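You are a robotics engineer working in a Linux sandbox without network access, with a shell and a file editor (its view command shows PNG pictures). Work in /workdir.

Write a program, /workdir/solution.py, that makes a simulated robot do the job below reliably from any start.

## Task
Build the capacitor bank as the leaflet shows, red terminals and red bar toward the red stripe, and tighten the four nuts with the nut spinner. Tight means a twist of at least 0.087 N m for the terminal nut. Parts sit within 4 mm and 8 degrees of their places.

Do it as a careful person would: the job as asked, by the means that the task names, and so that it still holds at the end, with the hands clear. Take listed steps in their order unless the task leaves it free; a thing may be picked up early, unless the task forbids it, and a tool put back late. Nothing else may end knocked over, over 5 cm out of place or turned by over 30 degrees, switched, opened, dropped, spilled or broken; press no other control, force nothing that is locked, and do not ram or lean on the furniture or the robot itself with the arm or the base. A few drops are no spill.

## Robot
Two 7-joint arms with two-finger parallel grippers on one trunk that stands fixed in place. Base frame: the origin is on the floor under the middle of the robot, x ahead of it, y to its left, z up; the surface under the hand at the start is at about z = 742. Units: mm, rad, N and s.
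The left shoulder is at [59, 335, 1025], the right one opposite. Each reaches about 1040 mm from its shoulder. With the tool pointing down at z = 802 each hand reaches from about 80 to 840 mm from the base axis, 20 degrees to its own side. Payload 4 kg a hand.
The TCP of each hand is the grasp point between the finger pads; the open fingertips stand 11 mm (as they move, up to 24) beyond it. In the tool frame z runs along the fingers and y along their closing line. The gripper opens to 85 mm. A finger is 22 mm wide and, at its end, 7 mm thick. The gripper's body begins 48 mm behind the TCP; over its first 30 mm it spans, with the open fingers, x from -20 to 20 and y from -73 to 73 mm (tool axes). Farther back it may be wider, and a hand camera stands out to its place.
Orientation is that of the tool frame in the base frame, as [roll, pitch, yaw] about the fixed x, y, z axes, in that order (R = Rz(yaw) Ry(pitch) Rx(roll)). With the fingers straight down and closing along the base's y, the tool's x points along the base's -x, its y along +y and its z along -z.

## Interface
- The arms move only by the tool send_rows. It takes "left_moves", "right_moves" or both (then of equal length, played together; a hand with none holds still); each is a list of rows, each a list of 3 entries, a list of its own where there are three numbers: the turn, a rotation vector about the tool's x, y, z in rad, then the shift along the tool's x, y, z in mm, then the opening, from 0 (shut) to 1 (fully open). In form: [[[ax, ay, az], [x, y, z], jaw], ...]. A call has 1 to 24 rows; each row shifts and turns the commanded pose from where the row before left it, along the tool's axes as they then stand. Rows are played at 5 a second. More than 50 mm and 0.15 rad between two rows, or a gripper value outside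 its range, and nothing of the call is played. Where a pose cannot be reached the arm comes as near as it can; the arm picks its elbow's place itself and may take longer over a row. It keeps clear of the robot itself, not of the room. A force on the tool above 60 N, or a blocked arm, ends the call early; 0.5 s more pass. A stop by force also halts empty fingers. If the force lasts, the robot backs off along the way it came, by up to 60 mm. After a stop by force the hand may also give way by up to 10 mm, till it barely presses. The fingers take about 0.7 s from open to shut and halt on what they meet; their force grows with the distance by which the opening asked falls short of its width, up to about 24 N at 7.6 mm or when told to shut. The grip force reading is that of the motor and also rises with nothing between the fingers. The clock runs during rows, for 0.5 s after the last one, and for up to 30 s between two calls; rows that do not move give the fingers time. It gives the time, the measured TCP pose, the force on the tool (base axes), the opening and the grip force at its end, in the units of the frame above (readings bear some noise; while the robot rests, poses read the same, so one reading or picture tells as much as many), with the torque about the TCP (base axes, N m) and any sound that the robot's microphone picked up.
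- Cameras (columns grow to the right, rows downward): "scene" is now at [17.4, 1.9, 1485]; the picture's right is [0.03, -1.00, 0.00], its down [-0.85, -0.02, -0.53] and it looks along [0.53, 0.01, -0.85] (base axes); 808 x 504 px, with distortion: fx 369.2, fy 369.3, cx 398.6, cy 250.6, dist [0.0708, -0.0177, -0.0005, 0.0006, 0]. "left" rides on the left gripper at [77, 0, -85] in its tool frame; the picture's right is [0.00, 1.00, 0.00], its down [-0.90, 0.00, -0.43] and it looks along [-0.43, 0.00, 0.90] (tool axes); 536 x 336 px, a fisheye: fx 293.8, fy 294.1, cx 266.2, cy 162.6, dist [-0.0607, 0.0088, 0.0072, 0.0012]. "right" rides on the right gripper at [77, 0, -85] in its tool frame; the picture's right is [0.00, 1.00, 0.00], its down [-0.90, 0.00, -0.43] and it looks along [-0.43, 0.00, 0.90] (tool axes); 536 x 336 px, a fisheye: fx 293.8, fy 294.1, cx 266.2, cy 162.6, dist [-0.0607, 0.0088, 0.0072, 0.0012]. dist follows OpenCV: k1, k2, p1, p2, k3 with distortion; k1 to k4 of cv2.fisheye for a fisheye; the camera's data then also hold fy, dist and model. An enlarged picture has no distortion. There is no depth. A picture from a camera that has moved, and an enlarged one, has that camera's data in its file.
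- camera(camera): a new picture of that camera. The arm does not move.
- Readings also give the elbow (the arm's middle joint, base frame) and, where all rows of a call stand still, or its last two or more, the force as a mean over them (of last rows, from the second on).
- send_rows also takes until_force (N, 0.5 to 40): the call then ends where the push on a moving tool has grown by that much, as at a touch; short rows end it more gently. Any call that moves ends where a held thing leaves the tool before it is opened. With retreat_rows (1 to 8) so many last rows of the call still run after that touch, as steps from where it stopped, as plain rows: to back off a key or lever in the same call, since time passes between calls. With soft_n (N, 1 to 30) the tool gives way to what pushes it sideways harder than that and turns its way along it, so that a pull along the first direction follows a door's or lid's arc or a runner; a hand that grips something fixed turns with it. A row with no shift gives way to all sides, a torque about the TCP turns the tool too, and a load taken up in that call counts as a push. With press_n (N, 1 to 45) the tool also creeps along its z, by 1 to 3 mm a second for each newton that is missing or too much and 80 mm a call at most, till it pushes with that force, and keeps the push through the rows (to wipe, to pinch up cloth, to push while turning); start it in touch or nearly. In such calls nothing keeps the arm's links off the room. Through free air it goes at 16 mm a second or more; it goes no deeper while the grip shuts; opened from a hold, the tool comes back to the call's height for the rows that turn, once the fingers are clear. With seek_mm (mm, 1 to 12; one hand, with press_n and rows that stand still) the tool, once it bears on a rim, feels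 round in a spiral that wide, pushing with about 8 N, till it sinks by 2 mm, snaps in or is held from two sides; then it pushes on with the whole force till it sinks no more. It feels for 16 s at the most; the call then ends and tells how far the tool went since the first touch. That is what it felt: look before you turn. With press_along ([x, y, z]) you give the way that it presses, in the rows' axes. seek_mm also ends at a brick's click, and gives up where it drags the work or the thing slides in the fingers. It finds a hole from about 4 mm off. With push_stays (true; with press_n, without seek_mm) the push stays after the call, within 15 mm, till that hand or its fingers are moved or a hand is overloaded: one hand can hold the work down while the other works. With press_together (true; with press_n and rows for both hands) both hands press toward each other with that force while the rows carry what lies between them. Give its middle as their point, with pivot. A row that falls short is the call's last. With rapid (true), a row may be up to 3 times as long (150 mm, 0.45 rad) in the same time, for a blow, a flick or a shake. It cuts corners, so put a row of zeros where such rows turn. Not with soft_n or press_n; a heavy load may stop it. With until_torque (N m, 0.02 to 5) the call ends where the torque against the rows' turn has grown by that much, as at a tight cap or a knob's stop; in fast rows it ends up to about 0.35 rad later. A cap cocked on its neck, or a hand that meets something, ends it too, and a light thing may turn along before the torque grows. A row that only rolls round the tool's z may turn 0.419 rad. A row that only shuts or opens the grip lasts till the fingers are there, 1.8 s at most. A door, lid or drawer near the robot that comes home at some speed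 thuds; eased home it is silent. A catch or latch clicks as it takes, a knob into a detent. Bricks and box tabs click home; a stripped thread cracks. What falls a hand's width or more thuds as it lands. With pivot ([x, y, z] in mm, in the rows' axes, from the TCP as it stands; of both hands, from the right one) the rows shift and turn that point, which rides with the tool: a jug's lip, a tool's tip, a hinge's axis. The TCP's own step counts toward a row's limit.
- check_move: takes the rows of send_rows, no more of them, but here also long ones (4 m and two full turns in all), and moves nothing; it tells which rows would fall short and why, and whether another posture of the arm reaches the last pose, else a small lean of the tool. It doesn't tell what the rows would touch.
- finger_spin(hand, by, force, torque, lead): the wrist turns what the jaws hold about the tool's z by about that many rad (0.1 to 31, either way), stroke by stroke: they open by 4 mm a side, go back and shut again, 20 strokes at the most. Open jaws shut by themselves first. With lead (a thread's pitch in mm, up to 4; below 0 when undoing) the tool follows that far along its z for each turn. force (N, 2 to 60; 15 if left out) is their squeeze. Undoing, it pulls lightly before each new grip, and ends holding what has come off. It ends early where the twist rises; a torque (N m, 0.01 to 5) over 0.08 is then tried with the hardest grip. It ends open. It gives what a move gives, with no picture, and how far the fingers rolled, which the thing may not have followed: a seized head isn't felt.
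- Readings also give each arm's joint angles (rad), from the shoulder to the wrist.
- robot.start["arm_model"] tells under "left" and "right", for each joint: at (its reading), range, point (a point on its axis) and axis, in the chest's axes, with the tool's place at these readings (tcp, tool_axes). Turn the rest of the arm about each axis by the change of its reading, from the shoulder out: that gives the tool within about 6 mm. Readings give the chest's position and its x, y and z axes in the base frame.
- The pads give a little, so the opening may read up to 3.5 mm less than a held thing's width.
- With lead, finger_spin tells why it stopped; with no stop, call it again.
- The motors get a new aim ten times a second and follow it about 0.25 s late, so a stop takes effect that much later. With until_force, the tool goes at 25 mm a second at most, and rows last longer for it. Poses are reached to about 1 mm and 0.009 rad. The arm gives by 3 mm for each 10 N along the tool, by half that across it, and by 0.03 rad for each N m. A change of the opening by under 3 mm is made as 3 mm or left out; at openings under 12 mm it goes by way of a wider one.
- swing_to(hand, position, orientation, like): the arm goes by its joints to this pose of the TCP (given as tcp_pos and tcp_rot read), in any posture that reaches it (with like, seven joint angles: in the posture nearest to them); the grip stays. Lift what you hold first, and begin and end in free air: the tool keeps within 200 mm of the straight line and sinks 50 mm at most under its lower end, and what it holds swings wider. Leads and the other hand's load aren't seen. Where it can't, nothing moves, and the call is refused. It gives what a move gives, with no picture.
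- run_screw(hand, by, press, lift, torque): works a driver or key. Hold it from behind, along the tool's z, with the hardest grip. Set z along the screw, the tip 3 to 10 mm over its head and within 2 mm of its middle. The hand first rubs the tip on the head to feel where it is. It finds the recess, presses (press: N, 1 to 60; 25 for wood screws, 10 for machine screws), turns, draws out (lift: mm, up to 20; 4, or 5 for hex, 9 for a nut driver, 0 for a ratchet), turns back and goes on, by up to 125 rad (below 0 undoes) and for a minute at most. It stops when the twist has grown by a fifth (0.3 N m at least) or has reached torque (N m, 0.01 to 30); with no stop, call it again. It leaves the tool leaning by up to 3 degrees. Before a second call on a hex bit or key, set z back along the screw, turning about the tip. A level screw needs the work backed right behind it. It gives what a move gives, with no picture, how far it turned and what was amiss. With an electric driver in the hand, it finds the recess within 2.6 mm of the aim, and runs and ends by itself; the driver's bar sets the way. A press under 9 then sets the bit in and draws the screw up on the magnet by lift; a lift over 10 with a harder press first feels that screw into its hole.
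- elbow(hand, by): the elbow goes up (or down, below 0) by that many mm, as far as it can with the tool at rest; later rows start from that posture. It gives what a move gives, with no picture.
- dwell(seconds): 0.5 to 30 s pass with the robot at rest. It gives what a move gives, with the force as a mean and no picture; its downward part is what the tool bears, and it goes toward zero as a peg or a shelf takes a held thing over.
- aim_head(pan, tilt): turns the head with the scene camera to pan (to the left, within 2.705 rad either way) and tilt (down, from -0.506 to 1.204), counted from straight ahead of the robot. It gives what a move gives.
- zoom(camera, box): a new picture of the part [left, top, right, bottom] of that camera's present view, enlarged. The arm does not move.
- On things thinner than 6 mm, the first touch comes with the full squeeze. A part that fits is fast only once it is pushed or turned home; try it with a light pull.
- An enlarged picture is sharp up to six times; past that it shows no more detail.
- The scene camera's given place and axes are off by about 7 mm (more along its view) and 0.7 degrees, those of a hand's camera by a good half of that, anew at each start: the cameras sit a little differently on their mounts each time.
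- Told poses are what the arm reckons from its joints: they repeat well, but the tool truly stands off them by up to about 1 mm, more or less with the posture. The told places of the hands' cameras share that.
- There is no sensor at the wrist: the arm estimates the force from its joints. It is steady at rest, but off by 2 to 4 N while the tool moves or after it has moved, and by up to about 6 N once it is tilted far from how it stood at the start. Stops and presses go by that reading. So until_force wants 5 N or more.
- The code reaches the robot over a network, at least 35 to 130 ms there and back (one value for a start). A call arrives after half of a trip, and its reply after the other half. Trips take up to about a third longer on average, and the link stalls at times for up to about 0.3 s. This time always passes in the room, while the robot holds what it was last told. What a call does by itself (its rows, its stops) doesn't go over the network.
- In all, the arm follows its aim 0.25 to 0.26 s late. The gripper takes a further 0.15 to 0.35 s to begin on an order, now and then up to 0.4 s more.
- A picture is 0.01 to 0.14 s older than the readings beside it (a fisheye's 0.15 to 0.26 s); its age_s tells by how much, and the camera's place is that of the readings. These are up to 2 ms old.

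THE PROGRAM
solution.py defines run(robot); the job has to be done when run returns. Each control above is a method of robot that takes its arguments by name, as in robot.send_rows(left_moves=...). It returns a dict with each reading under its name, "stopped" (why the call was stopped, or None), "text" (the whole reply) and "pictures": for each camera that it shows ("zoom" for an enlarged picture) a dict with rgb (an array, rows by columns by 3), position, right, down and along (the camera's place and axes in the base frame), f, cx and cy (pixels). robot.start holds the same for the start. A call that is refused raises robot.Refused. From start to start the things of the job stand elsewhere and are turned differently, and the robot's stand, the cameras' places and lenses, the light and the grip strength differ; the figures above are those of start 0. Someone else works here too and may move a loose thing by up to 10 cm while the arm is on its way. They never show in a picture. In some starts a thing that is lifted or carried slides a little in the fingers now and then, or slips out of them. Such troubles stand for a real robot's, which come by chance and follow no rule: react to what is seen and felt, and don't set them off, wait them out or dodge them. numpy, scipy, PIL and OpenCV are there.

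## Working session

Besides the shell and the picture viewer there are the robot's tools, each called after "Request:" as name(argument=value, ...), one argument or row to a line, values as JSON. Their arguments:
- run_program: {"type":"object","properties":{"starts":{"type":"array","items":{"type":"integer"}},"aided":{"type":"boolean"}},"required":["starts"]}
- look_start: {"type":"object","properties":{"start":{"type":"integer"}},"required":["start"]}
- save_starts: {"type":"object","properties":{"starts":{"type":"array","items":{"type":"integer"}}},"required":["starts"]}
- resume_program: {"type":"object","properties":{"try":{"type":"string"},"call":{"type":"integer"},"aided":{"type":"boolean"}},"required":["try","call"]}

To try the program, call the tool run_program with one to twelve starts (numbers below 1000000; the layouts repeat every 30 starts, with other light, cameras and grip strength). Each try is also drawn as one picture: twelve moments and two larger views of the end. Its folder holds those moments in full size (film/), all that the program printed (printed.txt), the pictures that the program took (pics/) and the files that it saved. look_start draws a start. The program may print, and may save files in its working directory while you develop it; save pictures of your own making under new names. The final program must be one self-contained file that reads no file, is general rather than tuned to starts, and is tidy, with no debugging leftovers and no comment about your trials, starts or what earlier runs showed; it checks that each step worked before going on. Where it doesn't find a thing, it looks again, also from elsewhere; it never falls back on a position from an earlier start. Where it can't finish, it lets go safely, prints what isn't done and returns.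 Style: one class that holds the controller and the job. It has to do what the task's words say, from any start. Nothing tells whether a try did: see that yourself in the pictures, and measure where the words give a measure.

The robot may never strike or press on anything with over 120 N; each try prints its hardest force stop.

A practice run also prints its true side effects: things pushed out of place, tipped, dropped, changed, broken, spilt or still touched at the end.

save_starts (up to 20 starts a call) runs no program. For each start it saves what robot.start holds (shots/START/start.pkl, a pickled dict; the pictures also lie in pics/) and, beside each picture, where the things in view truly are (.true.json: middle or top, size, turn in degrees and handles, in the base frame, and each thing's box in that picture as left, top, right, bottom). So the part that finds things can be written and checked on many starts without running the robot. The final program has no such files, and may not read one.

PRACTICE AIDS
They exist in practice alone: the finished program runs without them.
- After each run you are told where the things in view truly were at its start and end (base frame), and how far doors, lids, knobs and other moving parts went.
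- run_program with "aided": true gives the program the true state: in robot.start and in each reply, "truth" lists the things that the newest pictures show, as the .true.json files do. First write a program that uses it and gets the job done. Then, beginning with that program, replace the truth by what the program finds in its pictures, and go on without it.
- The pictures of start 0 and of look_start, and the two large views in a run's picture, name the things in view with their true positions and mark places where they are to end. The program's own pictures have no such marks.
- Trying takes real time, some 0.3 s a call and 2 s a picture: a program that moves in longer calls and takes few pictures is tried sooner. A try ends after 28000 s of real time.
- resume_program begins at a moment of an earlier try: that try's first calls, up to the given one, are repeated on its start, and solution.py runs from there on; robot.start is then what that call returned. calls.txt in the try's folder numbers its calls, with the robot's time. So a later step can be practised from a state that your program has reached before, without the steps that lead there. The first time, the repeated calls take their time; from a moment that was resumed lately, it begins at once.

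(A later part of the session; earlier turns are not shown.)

```bash
cd /workdir; sed -n 420,860p src/main.py
```

```text
        """Plays poses through free air; the hand has to arrive."""
        stopped = self.play(hand, poses)
        miss = inv(poses[-1]) @ self.tool(hand)
        if stopped or norm(miss[:3, 3]) > 10 or norm(turn_of(miss)) > 0.05:
            raise RuntimeError(f"the {hand} hand did not arrive ({stopped or 'out of reach'})")

    def move(self, hand, goal, step=40.0):
        self.follow(hand, self.line(hand, goal, step))

    def settle(self, hand, goal, within=0.25):
        """Moves to goal and corrects what the arm misses sideways."""
        for _ in range(4):
            self.move(hand, goal, 25)
            if norm((self.tool(hand) - goal)[:2, 3]) < within:
                return

    def lower(self, hand, goal, force=8.0):
        """Goes gently to goal, or until it touches something, and tells how many mm short it ended."""
        self.play(hand, self.line(hand, goal, 4), until_force=force)
        return self.tool(hand)[2, 3] - goal[2, 3]

    def grip(self, hand, opening):
        """Drives the fingers to that opening and returns the one that they reach."""
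        self.opening[hand] = float(opening)
        self.play(hand, [self.tool(hand)] * 3)
        return self.readings[hand + "_width"]

    @staticmethod
    def bearing(hand, position):
        """Distance and direction of a position from the hand's shoulder, seen from above."""
        x, y = position[:2] - SHOULDER[hand][:2]
        return np.hypot(x, y), np.arctan2(y, x)

    @staticmethod
    def reach(height):
        """How far from its shoulder a downward hand gets at that height."""
        return np.sqrt((UPPER_ARM + FOREARM - 10) ** 2 - (height + WRIST_TO_TCP - SHOULDER["left"][2]) ** 2)

    def roll(self, hand, pose):
        """The wrist's roll in that downward pose; at zero the camera is on the far side."""
        return wrap(yaw_of(pose) - self.bearing(hand, pose[:3, 3])[1])

    def above(self, hand, position, height, roll):
        """The reachable downward pose at that height that is nearest to position."""
        distance, direction = self.bearing(hand, position)
        distance = np.clip(distance, 250, self.reach(height))
        x, y = SHOULDER[hand][:2] + distance * np.array([np.cos(direction), np.sin(direction)])
        return downward(x, y, height, direction + roll)

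    def swing(self, hand, goal, joints=None):
        """Goes to goal by the joints; unless told otherwise, with the elbow straight up."""
        if joints is None:
            wrist = place(goal, (0, 0, -WRIST_TO_TCP))
            distance, direction = self.bearing(hand, wrist)
            span = norm(wrist - SHOULDER[hand])
            bend = np.arccos(min(1, (span ** 2 - UPPER_ARM ** 2 - FOREARM ** 2) / (2 * UPPER_ARM * FOREARM)))
            lean = np.arcsin(distance / span) - np.arcsin(FOREARM * np.sin(bend) / span)
            joints = [-SIDE[hand] * direction, lean, 0, bend, 0, np.pi - lean - bend, -SIDE[hand] * self.roll(hand, goal)]
        orientation = Rotation.from_matrix(goal[:3, :3]).as_euler("xyz")
        reply = self.call("swing_to", hand=hand, position=goal[:3, 3].tolist(), orientation=orientation.tolist(),
                          like=[float(angle) for angle in joints])
        if reply["stopped"]:
            raise RuntimeError(f"the {hand} arm was stopped ({reply['stopped']})")

    def cruise(self, hand):
        """The height at which the hand, and what hangs from it, passes over everything on the table."""
        if hand not in self.held:
            return CRUISE
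        name, hold = self.held[hand]
        return max(CRUISE, TABLE + 135 + place(hold, solid_points(SOLIDS[kind_of(name)]))[:, 2].max())

    def travel(self, hand, goal):
        """Takes a downward hand over everything on the table to the place above goal."""
        start, end = self.tool(hand)[:3, 3], goal[:3, 3]
        roll = self.roll(hand, self.tool(hand))
        corners = [start] + [np.r_[point[:2], max(point[2], self.cruise(hand))] for point in (start, end)]
        poses = []
        for first, last in zip(corners, corners[1:]):
            count = int(np.ceil(norm(last - first) / 32))
            poses += [self.above(hand, point, point[2], roll) for point in np.linspace(first, last, count + 1)[1:]]
        if poses:
            self.follow(hand, poses)
        self.swing(hand, self.above(hand, end, corners[-1][2], np.clip(self.roll(hand, goal), -2.9, 2.9)))

    def park(self, hand):
        """Takes the hand up and aside, out of the way of the head's camera and of the other arm."""
        direction = 0.0 if hand == "left" else -0.4
        x, y = SHOULDER[hand][:2] + 345 * np.array([np.cos(direction), np.sin(direction)])
        if norm(self.tool(hand)[:3, 3] - (x, y, 1180)) > 20:
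            self.travel(hand, downward(x, y, 1180, direction + SIDE[hand] * np.pi / 2))

    # Pictures

    def zoom(self, camera, box):
        """An enlarged picture with its camera's frame. A hand's camera is placed from the TCP, which reads truer."""
        picture = self.robot.zoom(camera=camera, box=[float(edge) for edge in box])["pictures"]["zoom"]
        axes = np.column_stack([picture["right"], picture["down"], picture["along"]])
        pose = frame(picture["position"], Rotation.from_matrix(axes).as_rotvec())
        if camera in HANDS:
            pose[:3, 3] = self.tool(camera)[:3, 3] + pose[:3, :3] @ MOUNT[:3, :3].T @ MOUNT[:3, 3]
        return {"rgb": self.balanced(camera, picture["rgb"]), "f": picture["f"], "centre": (picture["cx"], picture["cy"]),
                "camera": pose @ self.correction.get(camera, np.eye(4))}

    def balanced(self, camera, rgb):
        """The picture without its colour cast, judged by the mat where enough of it shows."""
        rgb = rgb.astype(np.float32)
        red, green, blue = cv2.split(rgb)
        mat = (red < 0.7 * green) & (abs(blue - 1.05 * green) < 0.2 * green) & (green > 30)
        if mat.mean() > 0.15 or camera not in self.gain:
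            self.gain[camera] = MAT / np.median(rgb[mat] if mat.any() else rgb.reshape(-1, 3), axis=0)
        return rgb * self.gain[camera]

    def look(self, hand, point, radius):
        """An enlarged picture of the hand's camera that holds everything within radius of point."""
        self.call("dwell", seconds=0.5)
        lens = self.lens[hand]
        seen = place(inv(self.tool(hand) @ MOUNT @ self.correction.get(hand, np.eye(4))), point)
        angle = np.arctan2(norm(seen[:2]), seen[2])
        bent = angle * (1 + lens["dist"][0] * angle ** 2)
        middle = seen[:2] / max(norm(seen[:2]), 1e-6) * bent * lens["f"] + (lens["cx"], lens["cy"])
        size = np.array(lens["rgb"].shape[1::-1])
        half = np.clip(lens["f"] * np.arctan2(radius, norm(seen)), 55, 0.45 * size.min())
        middle = np.clip(middle, half, size - half)
        view = self.zoom(hand, np.r_[middle - half, middle + half])
        view["gripper"] = [(self.tool(each), gripper_solids(self.readings[each + "_width"])[4 * (each == hand):]) for each in HANDS]
        return view

    @staticmethod
    def search(view, kind, low, high, height, count=1, cell=2.0):
        """The places between the corners low and high where a thing of that kind, lying at that height, fits the picture best.

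        Returns pairs of a score from 0 to 1 and a frame, the best first.
        """
        maps = colour_maps(view["rgb"])
        pad = int(max(norm(points[:, :2], axis=1).max() for _, points, _ in PATCHES[kind]) / cell) + 2
        xs, ys = (start + cell * np.arange(-pad, (end - start) // cell + pad) for start, end in zip(low, high))
        rows, columns = len(xs) - 2 * pad, len(ys) - 2 * pad
        plane = np.stack(np.meshgrid(xs, ys, [height + lying(kind)[2, 3]], indexing="ij"), axis=-1)[:, :, 0]
        layers = {}
        for colour, points, _ in PATCHES[kind]:
            for z in set(points[:, 2]):
                pixels = project(view, plane + (0, 0, z)).astype(np.float32)
                layers[colour, z] = cv2.remap(maps[colour], pixels, None, cv2.INTER_LINEAR, borderValue=0.2)
        yaws = np.radians(np.arange(-120, -59, 2) if kind == "leaflet" else np.arange(-180, 180, 4))
        best, best_yaw = np.zeros((rows, columns)), np.zeros((rows, columns))
        for yaw in yaws:
            total = 0
            for colour, points, weight in PATCHES[kind]:
                cells = np.rint(place(flat(0, 0, 0, yaw), points)[:, :2] / cell).astype(int) + pad
                found = sum(layers[colour, z][i:i + rows, j:j + columns] for (i, j), z in zip(cells, points[:, 2]))
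                total = total + weight * np.log(0.02 + found / len(points))
            score = np.exp(total / sum(weight for _, _, weight in PATCHES[kind]))
            best_yaw[score > best] = yaw
            best = np.maximum(best, score)
        places = []
        for _ in range(count):
            i, j = np.unravel_index(best.argmax(), best.shape)
            places.append((best[i, j], flat(xs[i + pad], ys[j + pad], height, best_yaw[i, j]) @ lying(kind)))
            best[np.hypot(*np.ogrid[-i:rows - i, -j:columns - j]) * cell < 35] = 0
        return places

    @staticmethod
    def find_edges(view, kind, pose, span, blockers):
        """Looks up to span mm to both sides of the thing's edges.

        Returns, for each edge point in plain view: the point, the pixel where the edge was found,
        the edge's normal in mm per pixel, and how clear the edge was (0 to 1).
        """
        eye = view["camera"][:3, 3]
        if "maps" not in view:
            view["maps"], view["smooth"] = colour_maps(view["rgb"]), cv2.GaussianBlur(view["rgb"], (0, 0), 0.8)
        results = []
        for points, tangents, normals, inside, outside in edges(kind, place(inv(pose), eye)):
            spots = place(pose, points)
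            distance = norm(eye - spots, axis=1, keepdims=True)
            steps = np.r_[1.5:30:1.5, 30:220:3]
            rays = spots[:, None] + steps[:, None] * ((eye - spots) / distance)[:, None]
            pixels = project(view, spots)
            clear = ((pixels > 4) & (pixels < np.array(view["rgb"].shape[1::-1]) - 5)).all(axis=1)
            for other, solids in [(pose, SOLIDS[kind][1:])] + blockers:
                clear &= (clearance(rays, other, solids) > np.minimum(0.12 * steps - 0.3, 1.2)).all(axis=1)
            if not clear.any():
                continue
            along = project(view, place(pose, points + 0.05 * tangents)) - pixels
            across = along[:, ::-1] * (1, -1) / norm(along, axis=1, keepdims=True)
            across *= np.sign(np.sum(across * (project(view, place(pose, points + 0.05 * normals)) - pixels), axis=1))[:, None]
            points, pixels, across, scale = points[clear], pixels[clear], across[clear], distance[clear] / view["f"]
            limit = int(np.ceil(2 * max(span / scale.mean(), 2)))
            offsets = np.arange(-limit - 6, limit + 7) / 2
            probes = (pixels[:, None] + offsets[:, None] * across[:, None]).astype(np.float32)
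            colour, inner, outer = (cv2.remap(image, probes, None, cv2.INTER_CUBIC, borderMode=cv2.BORDER_REPLICATE)
                                    for image in (view["smooth"], view["maps"][inside], view["maps"][outside]))
            step = colour[:, 8:-4] - colour[:, 4:-8]
            step -= 0.5 * step.mean(axis=2, keepdims=True)
            strength = norm(step, axis=2)
            likely = (0.15 + inner[:, :-12].clip(0, 1)) * (1.15 - inner[:, 12:].clip(0, 1)) * (0.5 + outer[:, 12:].clip(0, 1))
            peak = (strength >= np.roll(strength, 1, axis=1)) & (strength >= np.roll(strength, -1, axis=1))
            merit = peak * np.minimum(strength / 0.15, 1 + 0.3 * strength) * likely
            best = (merit * np.exp(-0.7 * np.linspace(-1, 1, 2 * limit + 1) ** 2))[:, 1:-1].argmax(axis=1) + 1
            each = np.arange(len(best))
            before, at, after = (strength[each, best + shift] for shift in (-1, 0, 1))
            offset = offsets[best + 6] + 0.25 * np.clip((before - after) / np.minimum(before - 2 * at + after, -1e-6), -2, 2)
            results.append((points, pixels + offset[:, None] * across, across * scale, ramp(merit[each, best], 0.04, 0.3)))
        if not results:
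            return np.zeros((0, 3)), np.zeros((0, 2)), np.zeros((0, 2)), np.zeros(0)
        return tuple(np.concatenate(column) for column in zip(*results))

    def fit(self, views, kind, guess, spread, spans=(4, 2, 1, 0.7), blockers=(), camera_spread=(0,) * 6, axes=None):
        """Fits a thing's edges to the pictures.

        spread tells how far off guess may be, along and about axes (its own, if none are given), and camera_spread
        the same for the camera's mount. Returns the pose, the share of its edges that agree, and the mount's change.
        """
        axes = guess if axes is None else axes
        spread = np.r_[spread, camera_spread]
        free = np.flatnonzero(spread)

        def moved(values):
            change = np.zeros(12)
            change[free] = values * spread[free]
            return axes @ frame(change[:3], change[3:6]) @ inv(axes) @ guess, frame(change[6:9], change[9:])

        def misses(values):
            pose, mount = moved(values)
            return np.concatenate([
                np.sum((project(dict(view, camera=view["camera"] @ mount), place(pose, points)) - pixels) * normals, axis=1)
                for view, (points, pixels, normals, _) in zip(views, found)])

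        values = np.zeros(len(free))
        for span in spans:
            pose, mount = moved(values)
            found = []
            for view in views:
                shifted = dict(view, camera=view["camera"] @ mount)
                found.append(self.find_edges(shifted, kind, pose, span, list(blockers) + view["gripper"]))
                view.update(maps=shifted["maps"], smooth=shifted["smooth"])
            clarity = np.concatenate([columns[3] for columns in found])
            if len(clarity) < 8:
                return guess, 0.0, np.eye(4)
            for tolerance in np.array([0.6, 0.4, 0.25, 0.25]) * span:
                miss = misses(values)
                slopes = np.column_stack([(misses(values + 1e-4 * unit) - miss) / 1e-4 for unit in np.eye(len(free))])
                weights = clarity / (1 + (miss / tolerance) ** 2) ** 2 * 2000 * len(views) / len(miss)
                values -= np.linalg.solve(slopes.T * weights @ slopes + np.eye(len(free)), slopes.T * weights @ miss + values)
        pose, mount = moved(values)
        return pose, np.mean((clarity > 0.3) & (abs(misses(values)) < 0.45)), mount

    # Finding things

    def in_hand(self):
        return [name for name, _ in self.held.values()]

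    def loose(self):
        """The things that lie on the mat."""
        return [name for name in LOOSE if name not in self.mounted + self.in_hand()]

    def note(self, name, pose):
        """Notes where a thing is; what is mounted on the plate goes with the plate."""
        self.things[name] = pose
        if name == "plate":
            for other in self.mounted:
                self.things[other] = pose @ inv(self.bank) @ self.things[other]
            self.bank = pose

    def obstacles(self, *but):
        return [(pose, SOLIDS[kind_of(name)]) for name, pose in self.things.items() if name not in list(but) + self.in_hand()]

    def vacant(self, pose, *but):
        """Whether no other thing is known to stand in that place."""
        return all(clearance(pose[:3, 3] + (0, 0, 2), *obstacle) > 0 for obstacle in self.obstacles(*but))

    def survey(self):
        """Looks over the mat with the head's camera and notes where the loose things lie."""
        for hand in HANDS:
            self.park(hand)
        self.call("aim_head", pan=0.0, tilt=1.0)
        lens = self.lens["scene"]
        box = np.tile([lens["cx"], lens["cy"]], 2) + lens["f"] * np.array([-0.62, -0.45, 0.62, 0.33])
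        self.overview = self.zoom("scene", box)
        names = self.loose()
        for name in names:
            self.things.pop(name, None)
        for name in names:
            for score, pose in self.search(self.overview, kind_of(name), (200, -460), (860, 400), TABLE, 5):
                if score > 0.45 and self.vacant(pose, *(self.mounted if name == "plate" else [])):
                    self.note(name, pose)
                    break

    def blockers(self, name):
        """What may hide the named thing, other than the grippers: the bank's parts and what the hands hold."""
        poses = {other: self.things[other] for other in self.mounted}
        poses.update({other: self.tool(hand) @ hold for hand, (other, hold) in self.held.items()})
        return [(pose, SOLIDS[kind_of(other)]) for other, pose in poses.items() if other != name]

    def measure(self, hand, name, view, slack=2.0):
        """Refines the pose of a thing that lies about where it is noted; tells whether it is there."""
        kind, guess = kind_of(name), self.things[name]
        spread = (slack, slack, 0 if hand in self.correction else 6, 0, 0, 0 if kind == "stud" else slack / radius_of(kind))
        turns = [0, 0.35, -0.35] if kind == "nut" else [0, np.pi] if kind in BARS and name not in self.mounted else [0]
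        spans = [span for span in (6, 4, 2.5, 1.5, 1, 0.7) if span <= max(1.6 * slack, 1.5)]
        axes = flat(*guess[:3, 3], yaw_of(guess))
        fits = [self.fit([view], kind, guess @ flat(0, 0, 0, turn), spread, spans, self.blockers(name), axes=axes) for turn in turns]
        pose, agreement, _ = max(fits, key=lambda result: result[1] - 0.02 * (result is not fits[0]))
        if agreement < (0.45 if kind == "spinner" else 0.55):
            return False
        self.note(name, pose)
        return True

    def inspect(self, hand, name, slack=2.0):
        """Takes a picture of a thing and measures it."""
        kind = kind_of(name)
        return self.measure(hand, name, self.look(hand, middle_of(kind, self.things[name]), radius_of(kind) + 12), slack)

    def sight(self, hand, name, position):
        """Looks with the hand's camera for a loose thing at or near position."""
        kind = kind_of(name)
        self.use(hand)
        roll = np.clip(self.roll(hand, self.tool(hand)), -2.5, 2.5)
        self.travel(hand, self.above(hand, position, CRUISE, roll))
        view = self.look(hand, np.r_[position[:2], TABLE], 200)
        places = self.search(view, kind, position[:2] - 125, position[:2] + 125, self.level[hand], 3)
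        for score, pose in sorted(places, key=lambda entry: norm((entry[1][:3, 3] - position)[:2]) > 20):
            self.note(name, pose)
            if score > 0.55 and self.vacant(pose, name, "nut", *self.loose()[1:]) and self.measure(hand, name, view, 4):
                return hand in self.correction or self.calibrate(hand, name)
        del self.things[name]
        return False

    def calibrate(self, hand, name):
        """Finds how the hand's camera sits on its mount by looking at one thing from several poses."""
        kind, pose = kind_of(name), self.things[name]
        first = np.copysign(1.6, self.roll(hand, self.tool(hand)))
        views = []
        for roll, height, tilts in ((first, 1000, [0]), (0, CRUISE, [0.35, -0.35]), (-first, 890, [0])):
            station = self.above(hand, pose[:3, 3], height, roll)
            self.travel(hand, station)
            for tilt in tilts:
                self.move(hand, station @ frame(turn=(tilt, 0, 0)))
                views.append(self.look(hand, pose[:3, 3], radius_of(kind) + 25))
            self.move(hand, station)
        pose, agreement, change = self.fit(views, kind, pose, (10, 10, 10, 0, 0, 0.05), (14, 10, 7, 4, 2, 1, 0.7, 0.7),
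                                           camera_spread=(5, 5, 5, 0.01, 0.01, 0.01))
        if agreement < 0.7:
            return False
        self.correction[hand], self.level[hand] = change, (pose @ inv(lying(kind)))[2, 3]
        self.note(name, pose)
        return True

    def nearer_hand(self, position):
        return min(HANDS, key=lambda hand: self.bearing(hand, position)[0] - 250 * (hand == "left"))

    def use(self, hand):
        self.park(other_hand(hand))

    def find(self, name, hand=None):
        """Locates a loose thing: where it was last seen, else from the head, else by sweeping the mat.

        Returns the hand that saw it.
        """
        if name == "nut":
            return self.find_nut(hand)
        for attempt in range(3):
            if attempt or name not in self.things:
                self.survey()
            if name in self.things:
                position = self.things[name][:3, 3]
                seeker = hand or self.nearer_hand(position)
                if self.sight(seeker, name, position):
                    return seeker
        for position in SWEEP:
            seeker = self.nearer_hand(position)
            if self.sight(seeker, name, position):
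                return seeker
        raise RuntimeError(f"the {name} is nowhere to be seen")

    def find_nut(self, hand):
        """Locates a loose nut: on the holder, else on the mat."""
        seeker = self.find("holder", hand)
        holder = self.things["holder"]
        for x in PEGS:
            self.things["nut"] = holder @ flat(x, 0, PEG_TOP)
            if self.inspect(seeker, "nut", 1.0):
                return seeker
        for position in np.vstack([holder[:3, 3], self.bank[:3, 3], SWEEP]):
            seeker = hand or self.nearer_hand(position)
            if self.sight(seeker, "nut", position):
                return seeker
        raise RuntimeError("a nut is nowhere to be seen")

    # Handling things

    def room(self, tool, opening, *but):
        """How much room the gripper has to the things around it in that pose."""
        points = place(tool, solid_points([solid for solid in gripper_solids(opening) if not solid[6]]))
        return min([100] + [clearance(points, *obstacle).min() for obstacle in self.obstacles(*but)])

    def ease(self, hand, tool, opening, *but):
        """How well the hand can work in that pose: below zero it cannot, and one is as good as it gets."""
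        distance = self.bearing(hand, tool[:3, 3])[0]
        return min(1, (self.reach(tool[2, 3] + 30) - distance) / 40, (distance - 215) / 40,
                   (2.95 - abs(self.roll(hand, tool))) / 0.4, self.room(tool, opening, *but) / 15)

    def plan(self, name, seats, hands):
        """The best way of taking a thing to one of these seats: how good it is, the hand, the grasp and the seat's index."""
        kind = kind_of(name)
        _, width, opening, yaws = GRIPS[kind]
        options = []
        for hand in hands:
            for rank, yaw in enumerate(yaws):
                grasp = grasp_on(kind, yaw)
                taking = self.things[name] @ grasp
                ease_of_taking = self.ease(hand, taking, opening, name, "holder" if kind == "nut" else name)
                for index, seat in enumerate(seats):
                    ease = min(ease_of_taking, self.ease(hand, seat @ grasp, width, name, *self.mounted))
                    turning = abs(self.roll(hand, taking) - self.roll(hand, seat @ grasp))
                    merit = min(ease, 0.6) + 0.2 * (hand == "left") - 0.03 * rank * (kind != "nut") - 0.02 * turning
                    options.append((merit if ease > 0 else ease - 1, ease, hand, grasp, index))
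        return max(options, key=lambda option: option[0])[1:]

    def free_places(self, name):
        """Poses on the bare mat, within reach of both hands, where the thing can be laid down."""
        kind = kind_of(name)
        mat = colour_maps(self.overview["rgb"])["mat"]
        outline = solid_points(SOLIDS[kind]) * (1, 1, 0)
        places = []
        for position in grid(np.arange(300, 601, 25), np.arange(-200, 201, 25), [TABLE]):
            if max(self.bearing(hand, position)[0] for hand in HANDS) < self.reach(CRUISE) - 20:
                for yaw in np.radians([0, 45, -45, 90]):
                    pose = flat(*position, yaw)
                    points = place(pose, outline)
                    room = min(clearance(points, *obstacle).min() for obstacle in self.obstacles(name))
                    bare = cv2.remap(mat, project(self.overview, points)[None].astype(np.float32), None, cv2.INTER_LINEAR)
                    places.append((min(room, 70) * bare.mean() ** 4, pose @ lying(kind)))
        return [pose for _, pose in sorted(places, key=lambda entry: -entry[0])[:8]]

    def pick(self, hand, name, grasp):
        """Takes a thing that has just been found; tells whether it is in the hand."""
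        kind = kind_of(name)
        (_, _, depth), width, opening, _ = GRIPS[kind]
        over = top_of(kind) - depth + 8
        self.opening[hand] = opening
```

```bash
cd /workdir; sed -n 860,1300p src/main.py
```

```text
        self.opening[hand] = opening
        self.travel(hand, self.things[name] @ grasp)
        self.move(hand, lifted(self.things[name] @ grasp, over + 20))
        if not self.inspect(hand, name):
            return False
        goal = self.things[name] @ grasp
        self.settle(hand, lifted(goal, over), 0.6)
        if self.lower(hand, goal) < 1.5:
            self.settle(hand, goal, 0.6)
            if max(width - 4.5, width / 2) < self.grip(hand, 0) < width + 2:
                self.homes.setdefault(name, self.things[name])
                self.held[hand] = name, inv(grasp)
                self.move(hand, lifted(self.tool(hand), over + 10), 15)
                return self.check_hold(hand)
            self.grip(hand, opening)
        self.move(hand, lifted(self.tool(hand), over + 10))
        return False

    def holds(self, hand):
        """Whether the fingers still have the thing between them; if not, it counts as loose again."""
        if hand in self.held and self.readings[hand + "_width"] < 0.5 * GRIPS[kind_of(self.held[hand][0])][1]:
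            self.things.pop(self.held.pop(hand)[0], None)
        return hand in self.held

    def check_hold(self, hand):
        """Measures how the held thing sits in the fingers; tells whether it is still there."""
        if not self.holds(hand):
            return False
        name, hold = self.held[hand]
        kind, tool = kind_of(name), self.tool(hand)
        views = [self.look(hand, middle_of(kind, tool @ hold), radius_of(kind) + 12)]
        pads = tool @ frame((0, 0, 12))
        spread, wide_spread, tilts = (1.0, 0.7, 1.0, 0.005, 0.01, 0.02), (2, 1, 3, 0.01, 0.06, 0.03), (0, 0.12, -0.12)
        if kind == "spinner":
            views.append(self.look(hand, place(tool @ hold, (120, 0, 0)), 28))
            spread = wide_spread = (0.3, 0.5, 2, 0.004, 0.02, 0.004)
            tilts = (0, 0.02, -0.02, 0.045, -0.045, 0.07, -0.07)
        pose, agreement, _ = self.fit(views, kind, tool @ hold, spread, (2.5, 1.5, 1, 0.7), axes=pads)
        for slide, tilt in [(slide, tilt) for slide in (0, 4, 8, 13) for tilt in tilts]:
            if agreement < 0.75:
                guess = pads @ frame((0, 0, slide), (0, tilt, 0)) @ inv(pads) @ tool @ hold
                slid = self.fit(views, kind, guess, wide_spread, axes=pads)
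                if slid[1] > agreement + 0.08:
                    pose, agreement, _ = slid
        if agreement > 0.5:
            self.held[hand] = name, inv(tool) @ pose
        return self.holds(hand)

    def let_go(self, hand, opening, rise=40):
        name, hold = self.held.pop(hand)
        self.things[name] = self.tool(hand) @ hold
        self.grip(hand, opening)
        self.move(hand, lifted(self.tool(hand), rise), 15)

    def put_down(self, hand, pose):
        """Lays the held thing on the mat in that pose."""
        self.travel(hand, pose @ inv(self.held[hand][1]))
        self.move(hand, lifted(pose @ inv(self.held[hand][1]), 30))
        if self.check_hold(hand):
            name, hold = self.held[hand]
            self.move(hand, lifted(pose @ inv(hold), 8), 15)
            self.lower(hand, lifted(pose @ inv(hold), -5), 6)
            self.let_go(hand, GRIPS[kind_of(name)][2])

    def fetch(self, name, seats, hands=HANDS):
        """Gets a thing into one of these hands, by way of the mat's middle if only the other hand reaches it.

        Returns the hand and the index of the seat that suits it.
        """
        for _ in range(8):
            seeker = self.find(name)
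            ease, hand, grasp, index = self.plan(name, seats, hands)
            places = self.free_places(name) if ease <= 0 else []
            if places:
                _, hand, grasp, index = self.plan(name, places, HANDS)
            if hand != seeker:
                self.find(name, hand)
            if self.pick(hand, name, grasp):
                if not places:
                    return hand, index
                self.put_down(hand, places[index])
        raise RuntimeError(f"the {name} could not be picked up")

    # Building the bank

    def supports(self, name):
        """The things that a part is set on."""
        kind = kind_of(name)
        return {"capacitor": ["plate"], "barrier": list(CAPACITORS)}.get(kind, ["barrier"])

    def seats(self, name):
        """The poses in which a part sits rightly in the bank."""
        plate = self.things["plate"]
        if name in CAPACITORS:
            return [plate @ flat(RINGS[CAPACITORS.index(name)], 0, PLATE_TOP)]
        height = plate[2, 3] + PLATE_TOP
        if name == "barrier":
            first, second = (self.things[capacitor][:2, 3] for capacitor in CAPACITORS)
            yaw = np.arctan2(*(second - first)[::-1])
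            return [flat(*(first + second) / 2, height + CAN_TOP, yaw + turn) for turn in (0, np.pi)]
        barrier = self.things["barrier"]
        yaw = yaw_of(barrier) + np.pi * (np.cos(yaw_of(barrier) - yaw_of(plate)) < 0) + np.pi * BARS.index(name)
        return [flat(*barrier[:2, 3], height + COLLAR_TOP, yaw) @ flat(0, ROWS[0], 0)]

    def sees(self, hand, goal, names):
        """Measures the named things of the bank from over goal, a little aside so that what is held does not hide them."""
        stations = [goal @ frame(shift) for shift in ((-80, 0, 0), (-50, 70, 0), (-50, -70, 0), (0, 80, 0), (0, -80, 0))]
        missing = list(names)
        for station in sorted(stations, key=lambda pose: self.bearing(hand, pose[:3, 3])[0] > self.reach(self.cruise(hand))):
            self.travel(hand, station)
            missing = [name for name in missing if not self.inspect(hand, name)]
            if not missing:
                return True
        return False

    def aim(self, hand, goal, names):
        if not self.sees(hand, goal, names):
            raise RuntimeError(f"the {' or the '.join(names)} is not seen in its place")

    def insert(self, hand, seat):
        """Lowers the held part into its seat; tells whether it got there."""
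        entry = SEATING[kind_of(self.held[hand][0])][0]
        self.travel(hand, seat @ inv(self.held[hand][1]))
        for _ in range(3):
            self.move(hand, lifted(seat @ inv(self.held[hand][1]), entry + 18), 25)
            if not self.check_hold(hand):
                return False
            goal = seat @ inv(self.held[hand][1])
            self.settle(hand, lifted(goal, entry + 2.5), 0.5)
            if self.lower(hand, lifted(goal, -3)) > 5.5:
                self.play(hand, [self.tool(hand)] * 3, press_n=8, seek_mm=3)
            if self.holds(hand) and self.tool(hand)[2, 3] - goal[2, 3] < 2.5:
                return True
            if not self.holds(hand):
                return False
        return False

    def install(self, name):
        """Takes a part from the mat and sets it into the bank."""
        kind = kind_of(name)
        for _ in range(4):
            hand, index = self.fetch(name, self.seats(name))
            self.aim(hand, self.seats(name)[index] @ inv(self.held[hand][1]), self.supports(name))
            seat = self.seats(name)[index]
            if self.insert(hand, seat):
                self.let_go(hand, SEATING[kind][1])
                self.things[name] = seat
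                self.mounted.append(name)
                if self.inspect(hand, name) or self.sees(hand, self.tool(hand), [name]):
                    return
                self.mounted.remove(name)
            self.lay_aside(hand)
        raise RuntimeError(f"the {name} would not go into its place")

    def lay_aside(self, hand):
        """Lays what the hand may still hold on a free part of the mat."""
        if self.holds(hand):
            name, hold = self.held[hand]
            opening = GRIPS[kind_of(name)][2]
            self.put_down(hand, max(self.free_places(name), key=lambda pose: self.ease(hand, pose @ inv(hold), opening, name)))

    def stud(self, number):
        """The frame on the tip of a stud."""
        return flat(*self.things["barrier"][:2, 3], self.bank[2, 3], yaw_of(self.bank)) @ flat(*STUDS[number], PLATE_TOP + STUD_TOP)

    def wound(self, hand, point, tip):
        """The hand's pose, its wrist wound back for a stroke, in which tip (in the tool's frame) is at point."""
        return downward(*point, self.bearing(hand, point)[1] + WOUND_ROLL) @ frame(-tip)

    def start_nut(self, number):
        """Takes a nut, sets it on its stud and gives it its first turn with the fingers."""
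        nut = "nut " + number
        for _ in range(4):
            hand, _ = self.fetch("nut", [self.stud(number) @ flat(0, 0, 0, yaw) for yaw in (0, np.pi)])
            self.things["stud"] = self.stud(number)
            self.aim(hand, self.wound(hand, self.things["stud"][:3, 3], self.held[hand][1][:3, 3]), ["stud"])
            stud = self.things.pop("stud")[:3, 3]
            self.travel(hand, self.wound(hand, stud, self.held[hand][1][:3, 3]))
            self.move(hand, lifted(self.wound(hand, stud, self.held[hand][1][:3, 3]), 25))
            if not self.check_hold(hand):
                continue
            tip = self.held[hand][1][:3, 3]
            start = self.wound(hand, stud, tip)
            self.settle(hand, lifted(start, 3), 0.5)
            self.lower(hand, lifted(start, -4), 5)
            self.play(hand, [self.turned(hand, start, tip, 0)] * 3, press_n=5)
            opening = SEATING["nut"][1]
            end = max(np.arange(4.7, 5.35, 0.1), key=lambda turn: min(1, self.room(self.turned(hand, start, tip, turn), opening)) + 0.1 * turn)
            self.play(hand, [self.turned(hand, start, tip, turn) for turn in np.linspace(0, end, 23)[1:]], press_n=5)
            if not self.holds(hand):
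                continue
            self.let_go(hand, opening, 30)
            self.things[nut] = flat(*stud - (0, 0, 1), yaw_of(self.things.pop("nut")))
            if self.inspect(hand, nut, 1.0) or self.sees(hand, self.tool(hand), [nut]):
                self.mounted.append(nut)
                return
            del self.things[nut]
        raise RuntimeError("a nut would not start on its stud")

    def turned(self, hand, start, tip, turn, wobble=0.0):
        """The pose start, at the hand's present height, turned about the upright through tip, which circles by wobble."""
        shift = (wobble * np.cos(3.6 * turn), wobble * np.sin(3.6 * turn), self.tool(hand)[2, 3] - start[2, 3])
        return frame(shift) @ start @ frame(tip, (0, 0, turn)) @ frame(-tip)

    def straighten(self, name):
        """Turns a capacitor back in its ring, since turning its nuts drags it clockwise.

        Before the tightening it is set a little the other way; after it only the play of the whole bank is left.
        """
        target, near_enough, most = np.radians((0, 4, 3) if self.tight else (3, 2, 12))
        nuts = ["nut " + number for row in ROWS for number in STUDS if STUDS[number] == (RINGS[CAPACITORS.index(name)], row)]
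        grasps = [downward(0, 0, 62 + fingertip(50), yaw) for yaw in (0, np.pi)]
        hand, grasp = max(((hand, grasp) for hand in HANDS for grasp in grasps), key=lambda option: 0.1 * (option[0] == "left")
                          + self.ease(option[0], self.seats(name)[0] @ option[1], 64, "plate", *self.mounted))
        self.use(hand)
        self.opening[hand] = 64
        for tries_left in (2, 1, 0):
            self.aim(hand, self.seats(name)[0] @ grasp, ["plate"] + nuts)
            first, second = (self.things[nut][:3, 3] for nut in nuts)
            twist = wrap(np.arctan2(*(second - first)[1::-1]) - np.pi / 2 - yaw_of(self.bank))
            if abs(twist - target) < near_enough or (not tries_left and abs(twist) < np.radians(7.5)):
                return
            if tries_left:
                middle = flat(*(first + second)[:2] / 2, self.bank[2, 3] + PLATE_TOP, yaw_of(self.bank))
                before, after = (middle @ flat(0, 0, 0, half * np.clip(twist - target, -most, most)) @ grasp for half in (0.5, -0.5))
                self.travel(hand, before)
                self.settle(hand, lifted(before, 45), 0.6)
                if self.lower(hand, before) < 1.5:
                    self.settle(hand, before, 0.5)
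                    self.grip(hand, 0)
                    self.play(hand, self.line(hand, after, turn=0.03))
                    self.grip(hand, 64)
                self.move(hand, lifted(self.tool(hand), 55), 15)
        raise RuntimeError(f"the {name} stands turned in its ring")

    # The nut spinner

    def handover_pose(self, server):
        """The serving hand's pose while the spinner, socket down, changes hands."""
        return downward(*HANDOVER, SIDE[server] * np.radians(100)) @ frame(turn=(0, -np.pi / 2, 0))

    def raise_server(self, server, back):
        """Turns the serving hand level, that many mm behind the place of the handover."""
        pose = self.handover_pose(server) @ frame((0, 0, -back))
        self.use(server)
        self.travel(server, pose @ frame(turn=(0, np.pi / 2, 0)))
        self.move(server, pose)

    def lower_server(self, server):
        """Turns the serving hand down again."""
        pose = self.handover_pose(server) @ frame(turn=(0, np.pi / 2, 0))
        self.move(server, frame(self.tool(server)[:3, 3], turn_of(pose)))

    def drives(self, hand):
        """Whether the hand holds the spinner by its handle."""
        return self.holds(hand) and self.held[hand][0] == "spinner" and self.held[hand][1][2, 0] > 0.7

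    def hand_over(self, taker, grasp, width):
        """Shuts the taker's fingers on the spinner; only if they have it, the other hand lets go and draws back."""
        giver = other_hand(taker)
        taken = abs(self.grip(taker, 0) - width) < 4
        if taken:
            self.held[taker] = self.held.pop(giver)[0], inv(grasp)
        free = giver if taken else taker
        self.grip(free, 56)
        self.move(free, self.tool(free) @ frame((0, 0, -70)), 20)
        if not taken:
            raise RuntimeError("the spinner did not change hands")

    def take_spinner(self, driver):
        """Has the other hand pick the spinner up and hold it upright, and takes its handle from behind."""
        server = other_hand(driver)
        self.fetch("spinner", [self.handover_pose(server) @ frame(turn=(0, np.pi / 2, 0)) @ inv(grasp_on("spinner", 0))], [server])
        self.raise_server(server, 0)
        if not self.check_hold(server):
            raise RuntimeError("the spinner has slipped out")
        spinner = self.tool(server) @ self.held[server][1]
        grasp = min((DRIVING_GRASP @ flat(0, 0, 0, turn) for turn in (0, np.pi)),
                    key=lambda option: abs(self.roll(driver, spinner @ option)))
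        self.opening[driver] = 56
        views = []
        for turn in (-SIDE[driver] * np.pi / 2, 0):
            self.travel(driver, spinner @ grasp @ flat(0, 0, -75, turn) @ frame((45, 0, 0)))
            views.append(self.look(driver, middle_of("spinner", spinner), 90))
        spinner = self.fit(views, "spinner", spinner, (2, 2, 2, 0, 0.02, 0.02))[0]
        self.move(driver, spinner @ grasp @ frame((0, 0, -75)))
        self.lower(driver, spinner @ grasp)
        self.settle(driver, spinner @ grasp, 0.6)
        self.hand_over(driver, grasp, HANDLE_WIDTH)
        self.park(driver)
        self.lower_server(server)
        self.park(server)

    def return_spinner(self, driver):
        """Hands the spinner back to the other hand, which lays it where it lay."""
        server, grasp = other_hand(driver), grasp_on("spinner", 0)
        self.opening[server] = 56
        self.raise_server(server, 70)
        self.travel(driver, self.handover_pose(server) @ inv(grasp) @ inv(self.held[driver][1]))
        if not self.check_hold(driver):
            raise RuntimeError("the spinner has slipped out")
        self.move(driver, self.handover_pose(server) @ inv(grasp) @ inv(self.held[driver][1]))
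        self.lower(server, self.handover_pose(server))
        self.move(server, self.handover_pose(server))
        self.hand_over(server, grasp, GRIPS["spinner"][1])
        self.park(driver)
        self.lower_server(server)
        self.put_down(server, self.homes["spinner"])

    def twist(self, hand):
        return self.readings[hand + "_wrist_torque"][2]

    def stroke(self, hand, start, tip, wobble, idle):
        """Sets the socket on the nut, turns it until the stroke ends or the nut is tight, and lifts it off.

        The socket circles as it turns, to find the nut's flats. idle gathers what the twist reads without a load.
        Tells whether the nut is tight.
        """
        idle.append(self.twist(hand))
        self.lower(hand, lifted(start, -11), 5)
        idle.append(self.twist(hand))
        turn, tight = 0.0, False
        for _ in range(4):
            if tight or turn > STROKE - 0.3 or not self.holds(hand):
                break
            turns = np.linspace(turn, STROKE, 2 + int((STROKE - turn) / 0.25))[1:]
            stopped = self.play(hand, [self.turned(hand, start, tip, each, wobble) for each in turns], press_n=4, until_torque=0.22)
            turn = (yaw_of(start) - yaw_of(self.tool(hand)) + 0.3) % (2 * np.pi) - 0.3
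            twists = []
            while stopped and not tight and turn < STROKE + 0.2 and (len(twists) < 4 or np.mean(twists[-4:]) > 0.03):
                turn += 0.06
                self.play(hand, [self.turned(hand, start, tip, turn)] * 2, press_n=15)
                twists.append(self.twist(hand) - np.mean(idle))
                tight = len(twists) > 1 and sum(twists[-6:]) > (TIGHT - 0.02) * len(twists[-6:]) + 0.12
        unwound = self.turned(hand, start, tip, turn - 0.25)
        clear = start[2, 3] + 4 - unwound[2, 3]
        self.play(hand, [lifted(unwound, min(rise, clear)) for rise in (0.5, 1, 4, 8, 12, 18)])
        idle.append(self.twist(hand))
        if not self.holds(hand):
            raise RuntimeError("the spinner has slipped out")
        if not tight:
            self.follow(hand, [self.turned(hand, start, tip, each) for each in np.linspace(turn - 0.25, 0, 16)[1:]])
        return tight

    def tighten(self, hand, number):
        """Runs a started nut down with the spinner until it is tight, looking again at nut and socket every few strokes."""
        nut, idle = "nut " + number, []
        for _ in range(8):
            tip = place(self.held[hand][1], (SPINNER_TIP, 0, 0))
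            self.aim(hand, self.wound(hand, place(self.things[nut], (0, 0, NUT_HEIGHT)), tip), [nut])
            if not self.check_hold(hand):
                raise RuntimeError("the spinner has slipped out")
            tip = place(self.held[hand][1], (SPINNER_TIP, 0, 0))
            start = self.wound(hand, place(self.things[nut], (0, 0, NUT_HEIGHT)), tip)
            self.travel(hand, start)
            self.move(hand, lifted(start, 15))
            for wobble in (0.5, 1.0, 1.5):
                if self.stroke(hand, start, tip, wobble, idle):
                    self.tight.append(number)
                    return
        raise RuntimeError("a nut would not get tight")

    def tighten_nuts(self):
        """Tightens the nuts that are not tight yet, and lays the spinner back."""
        driver = "left" if self.bearing("left", self.bank[:3, 3])[0] < 590 else min(HANDS, key=lambda hand: self.bearing(hand, self.bank[:3, 3])[0])
        if len(self.tight) < len(STUDS):
            self.take_spinner(driver)
            for number in STUDS:
                if number not in self.tight:
                    self.tighten(driver, number)
            self.return_spinner(driver)
        for _ in range(3):
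            self.find("spinner")
            miss = inv(self.homes["spinner"]) @ self.things["spinner"]
            if norm(miss[:3, 3]) < 25 and abs(yaw_of(miss)) < 0.25:
                return
            self.put_down(self.fetch("spinner", [self.homes["spinner"]])[0], self.homes["spinner"])
        raise RuntimeError("the spinner is not back in its place")

    # The job

    def prepare(self):
        """Looks over the table and fits both hands' cameras to the empty plate."""
        self.survey()
        for hand in reversed(HANDS):
            self.find("plate", hand)

    def clear_hands(self):
        """Lays down whatever the hands hold and takes them aside."""
        for hand in sorted(HANDS, key=lambda each: self.tool(each)[2, 2]):
            if self.tool(hand)[2, 2] > -0.9:
                self.lower_server(hand)
            self.park(hand)
        for hand in HANDS:
            if self.drives(hand):
                self.return_spinner(hand)
            elif self.holds(hand):
                self.survey()
                self.lay_aside(hand)
        for hand in HANDS:
            self.park(hand)

    def attempt(self, step, *arguments):
        """Tries a step up to three times, starting afresh after each trouble; tells whether it worked."""
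        for trial in range(3):
            try:
                if trial:
                    self.clear_hands()
                    self.find("plate")
                step(*arguments)
                return True
            except (RuntimeError, self.robot.Refused) as trouble:
                print("Trouble:", trouble)
        return False

    def work(self):
        steps = [("finding the plate", self.prepare)]
        steps += [(f"mounting the {name}", self.install, name) for name in CAPACITORS + ("barrier",) + BARS]
        steps += [(f"starting nut {number}", self.start_nut, number) for number in STUDS]
        straightening = [(f"straightening the {name}", self.straighten, name) for name in CAPACITORS]
        steps += straightening + [("tightening the nuts and laying the spinner back", self.tighten_nuts)] + straightening
        while steps and self.attempt(*steps[0][1:]):
            steps.pop(0)
        undone = [step[0] for step in steps] + ([] if self.attempt(self.clear_hands) else ["clearing the hands"])
        print("Not done: " + "; ".join(undone) if undone else "The bank is built and its four nuts are tight.")


def run(robot):
    Builder(robot).work()
```

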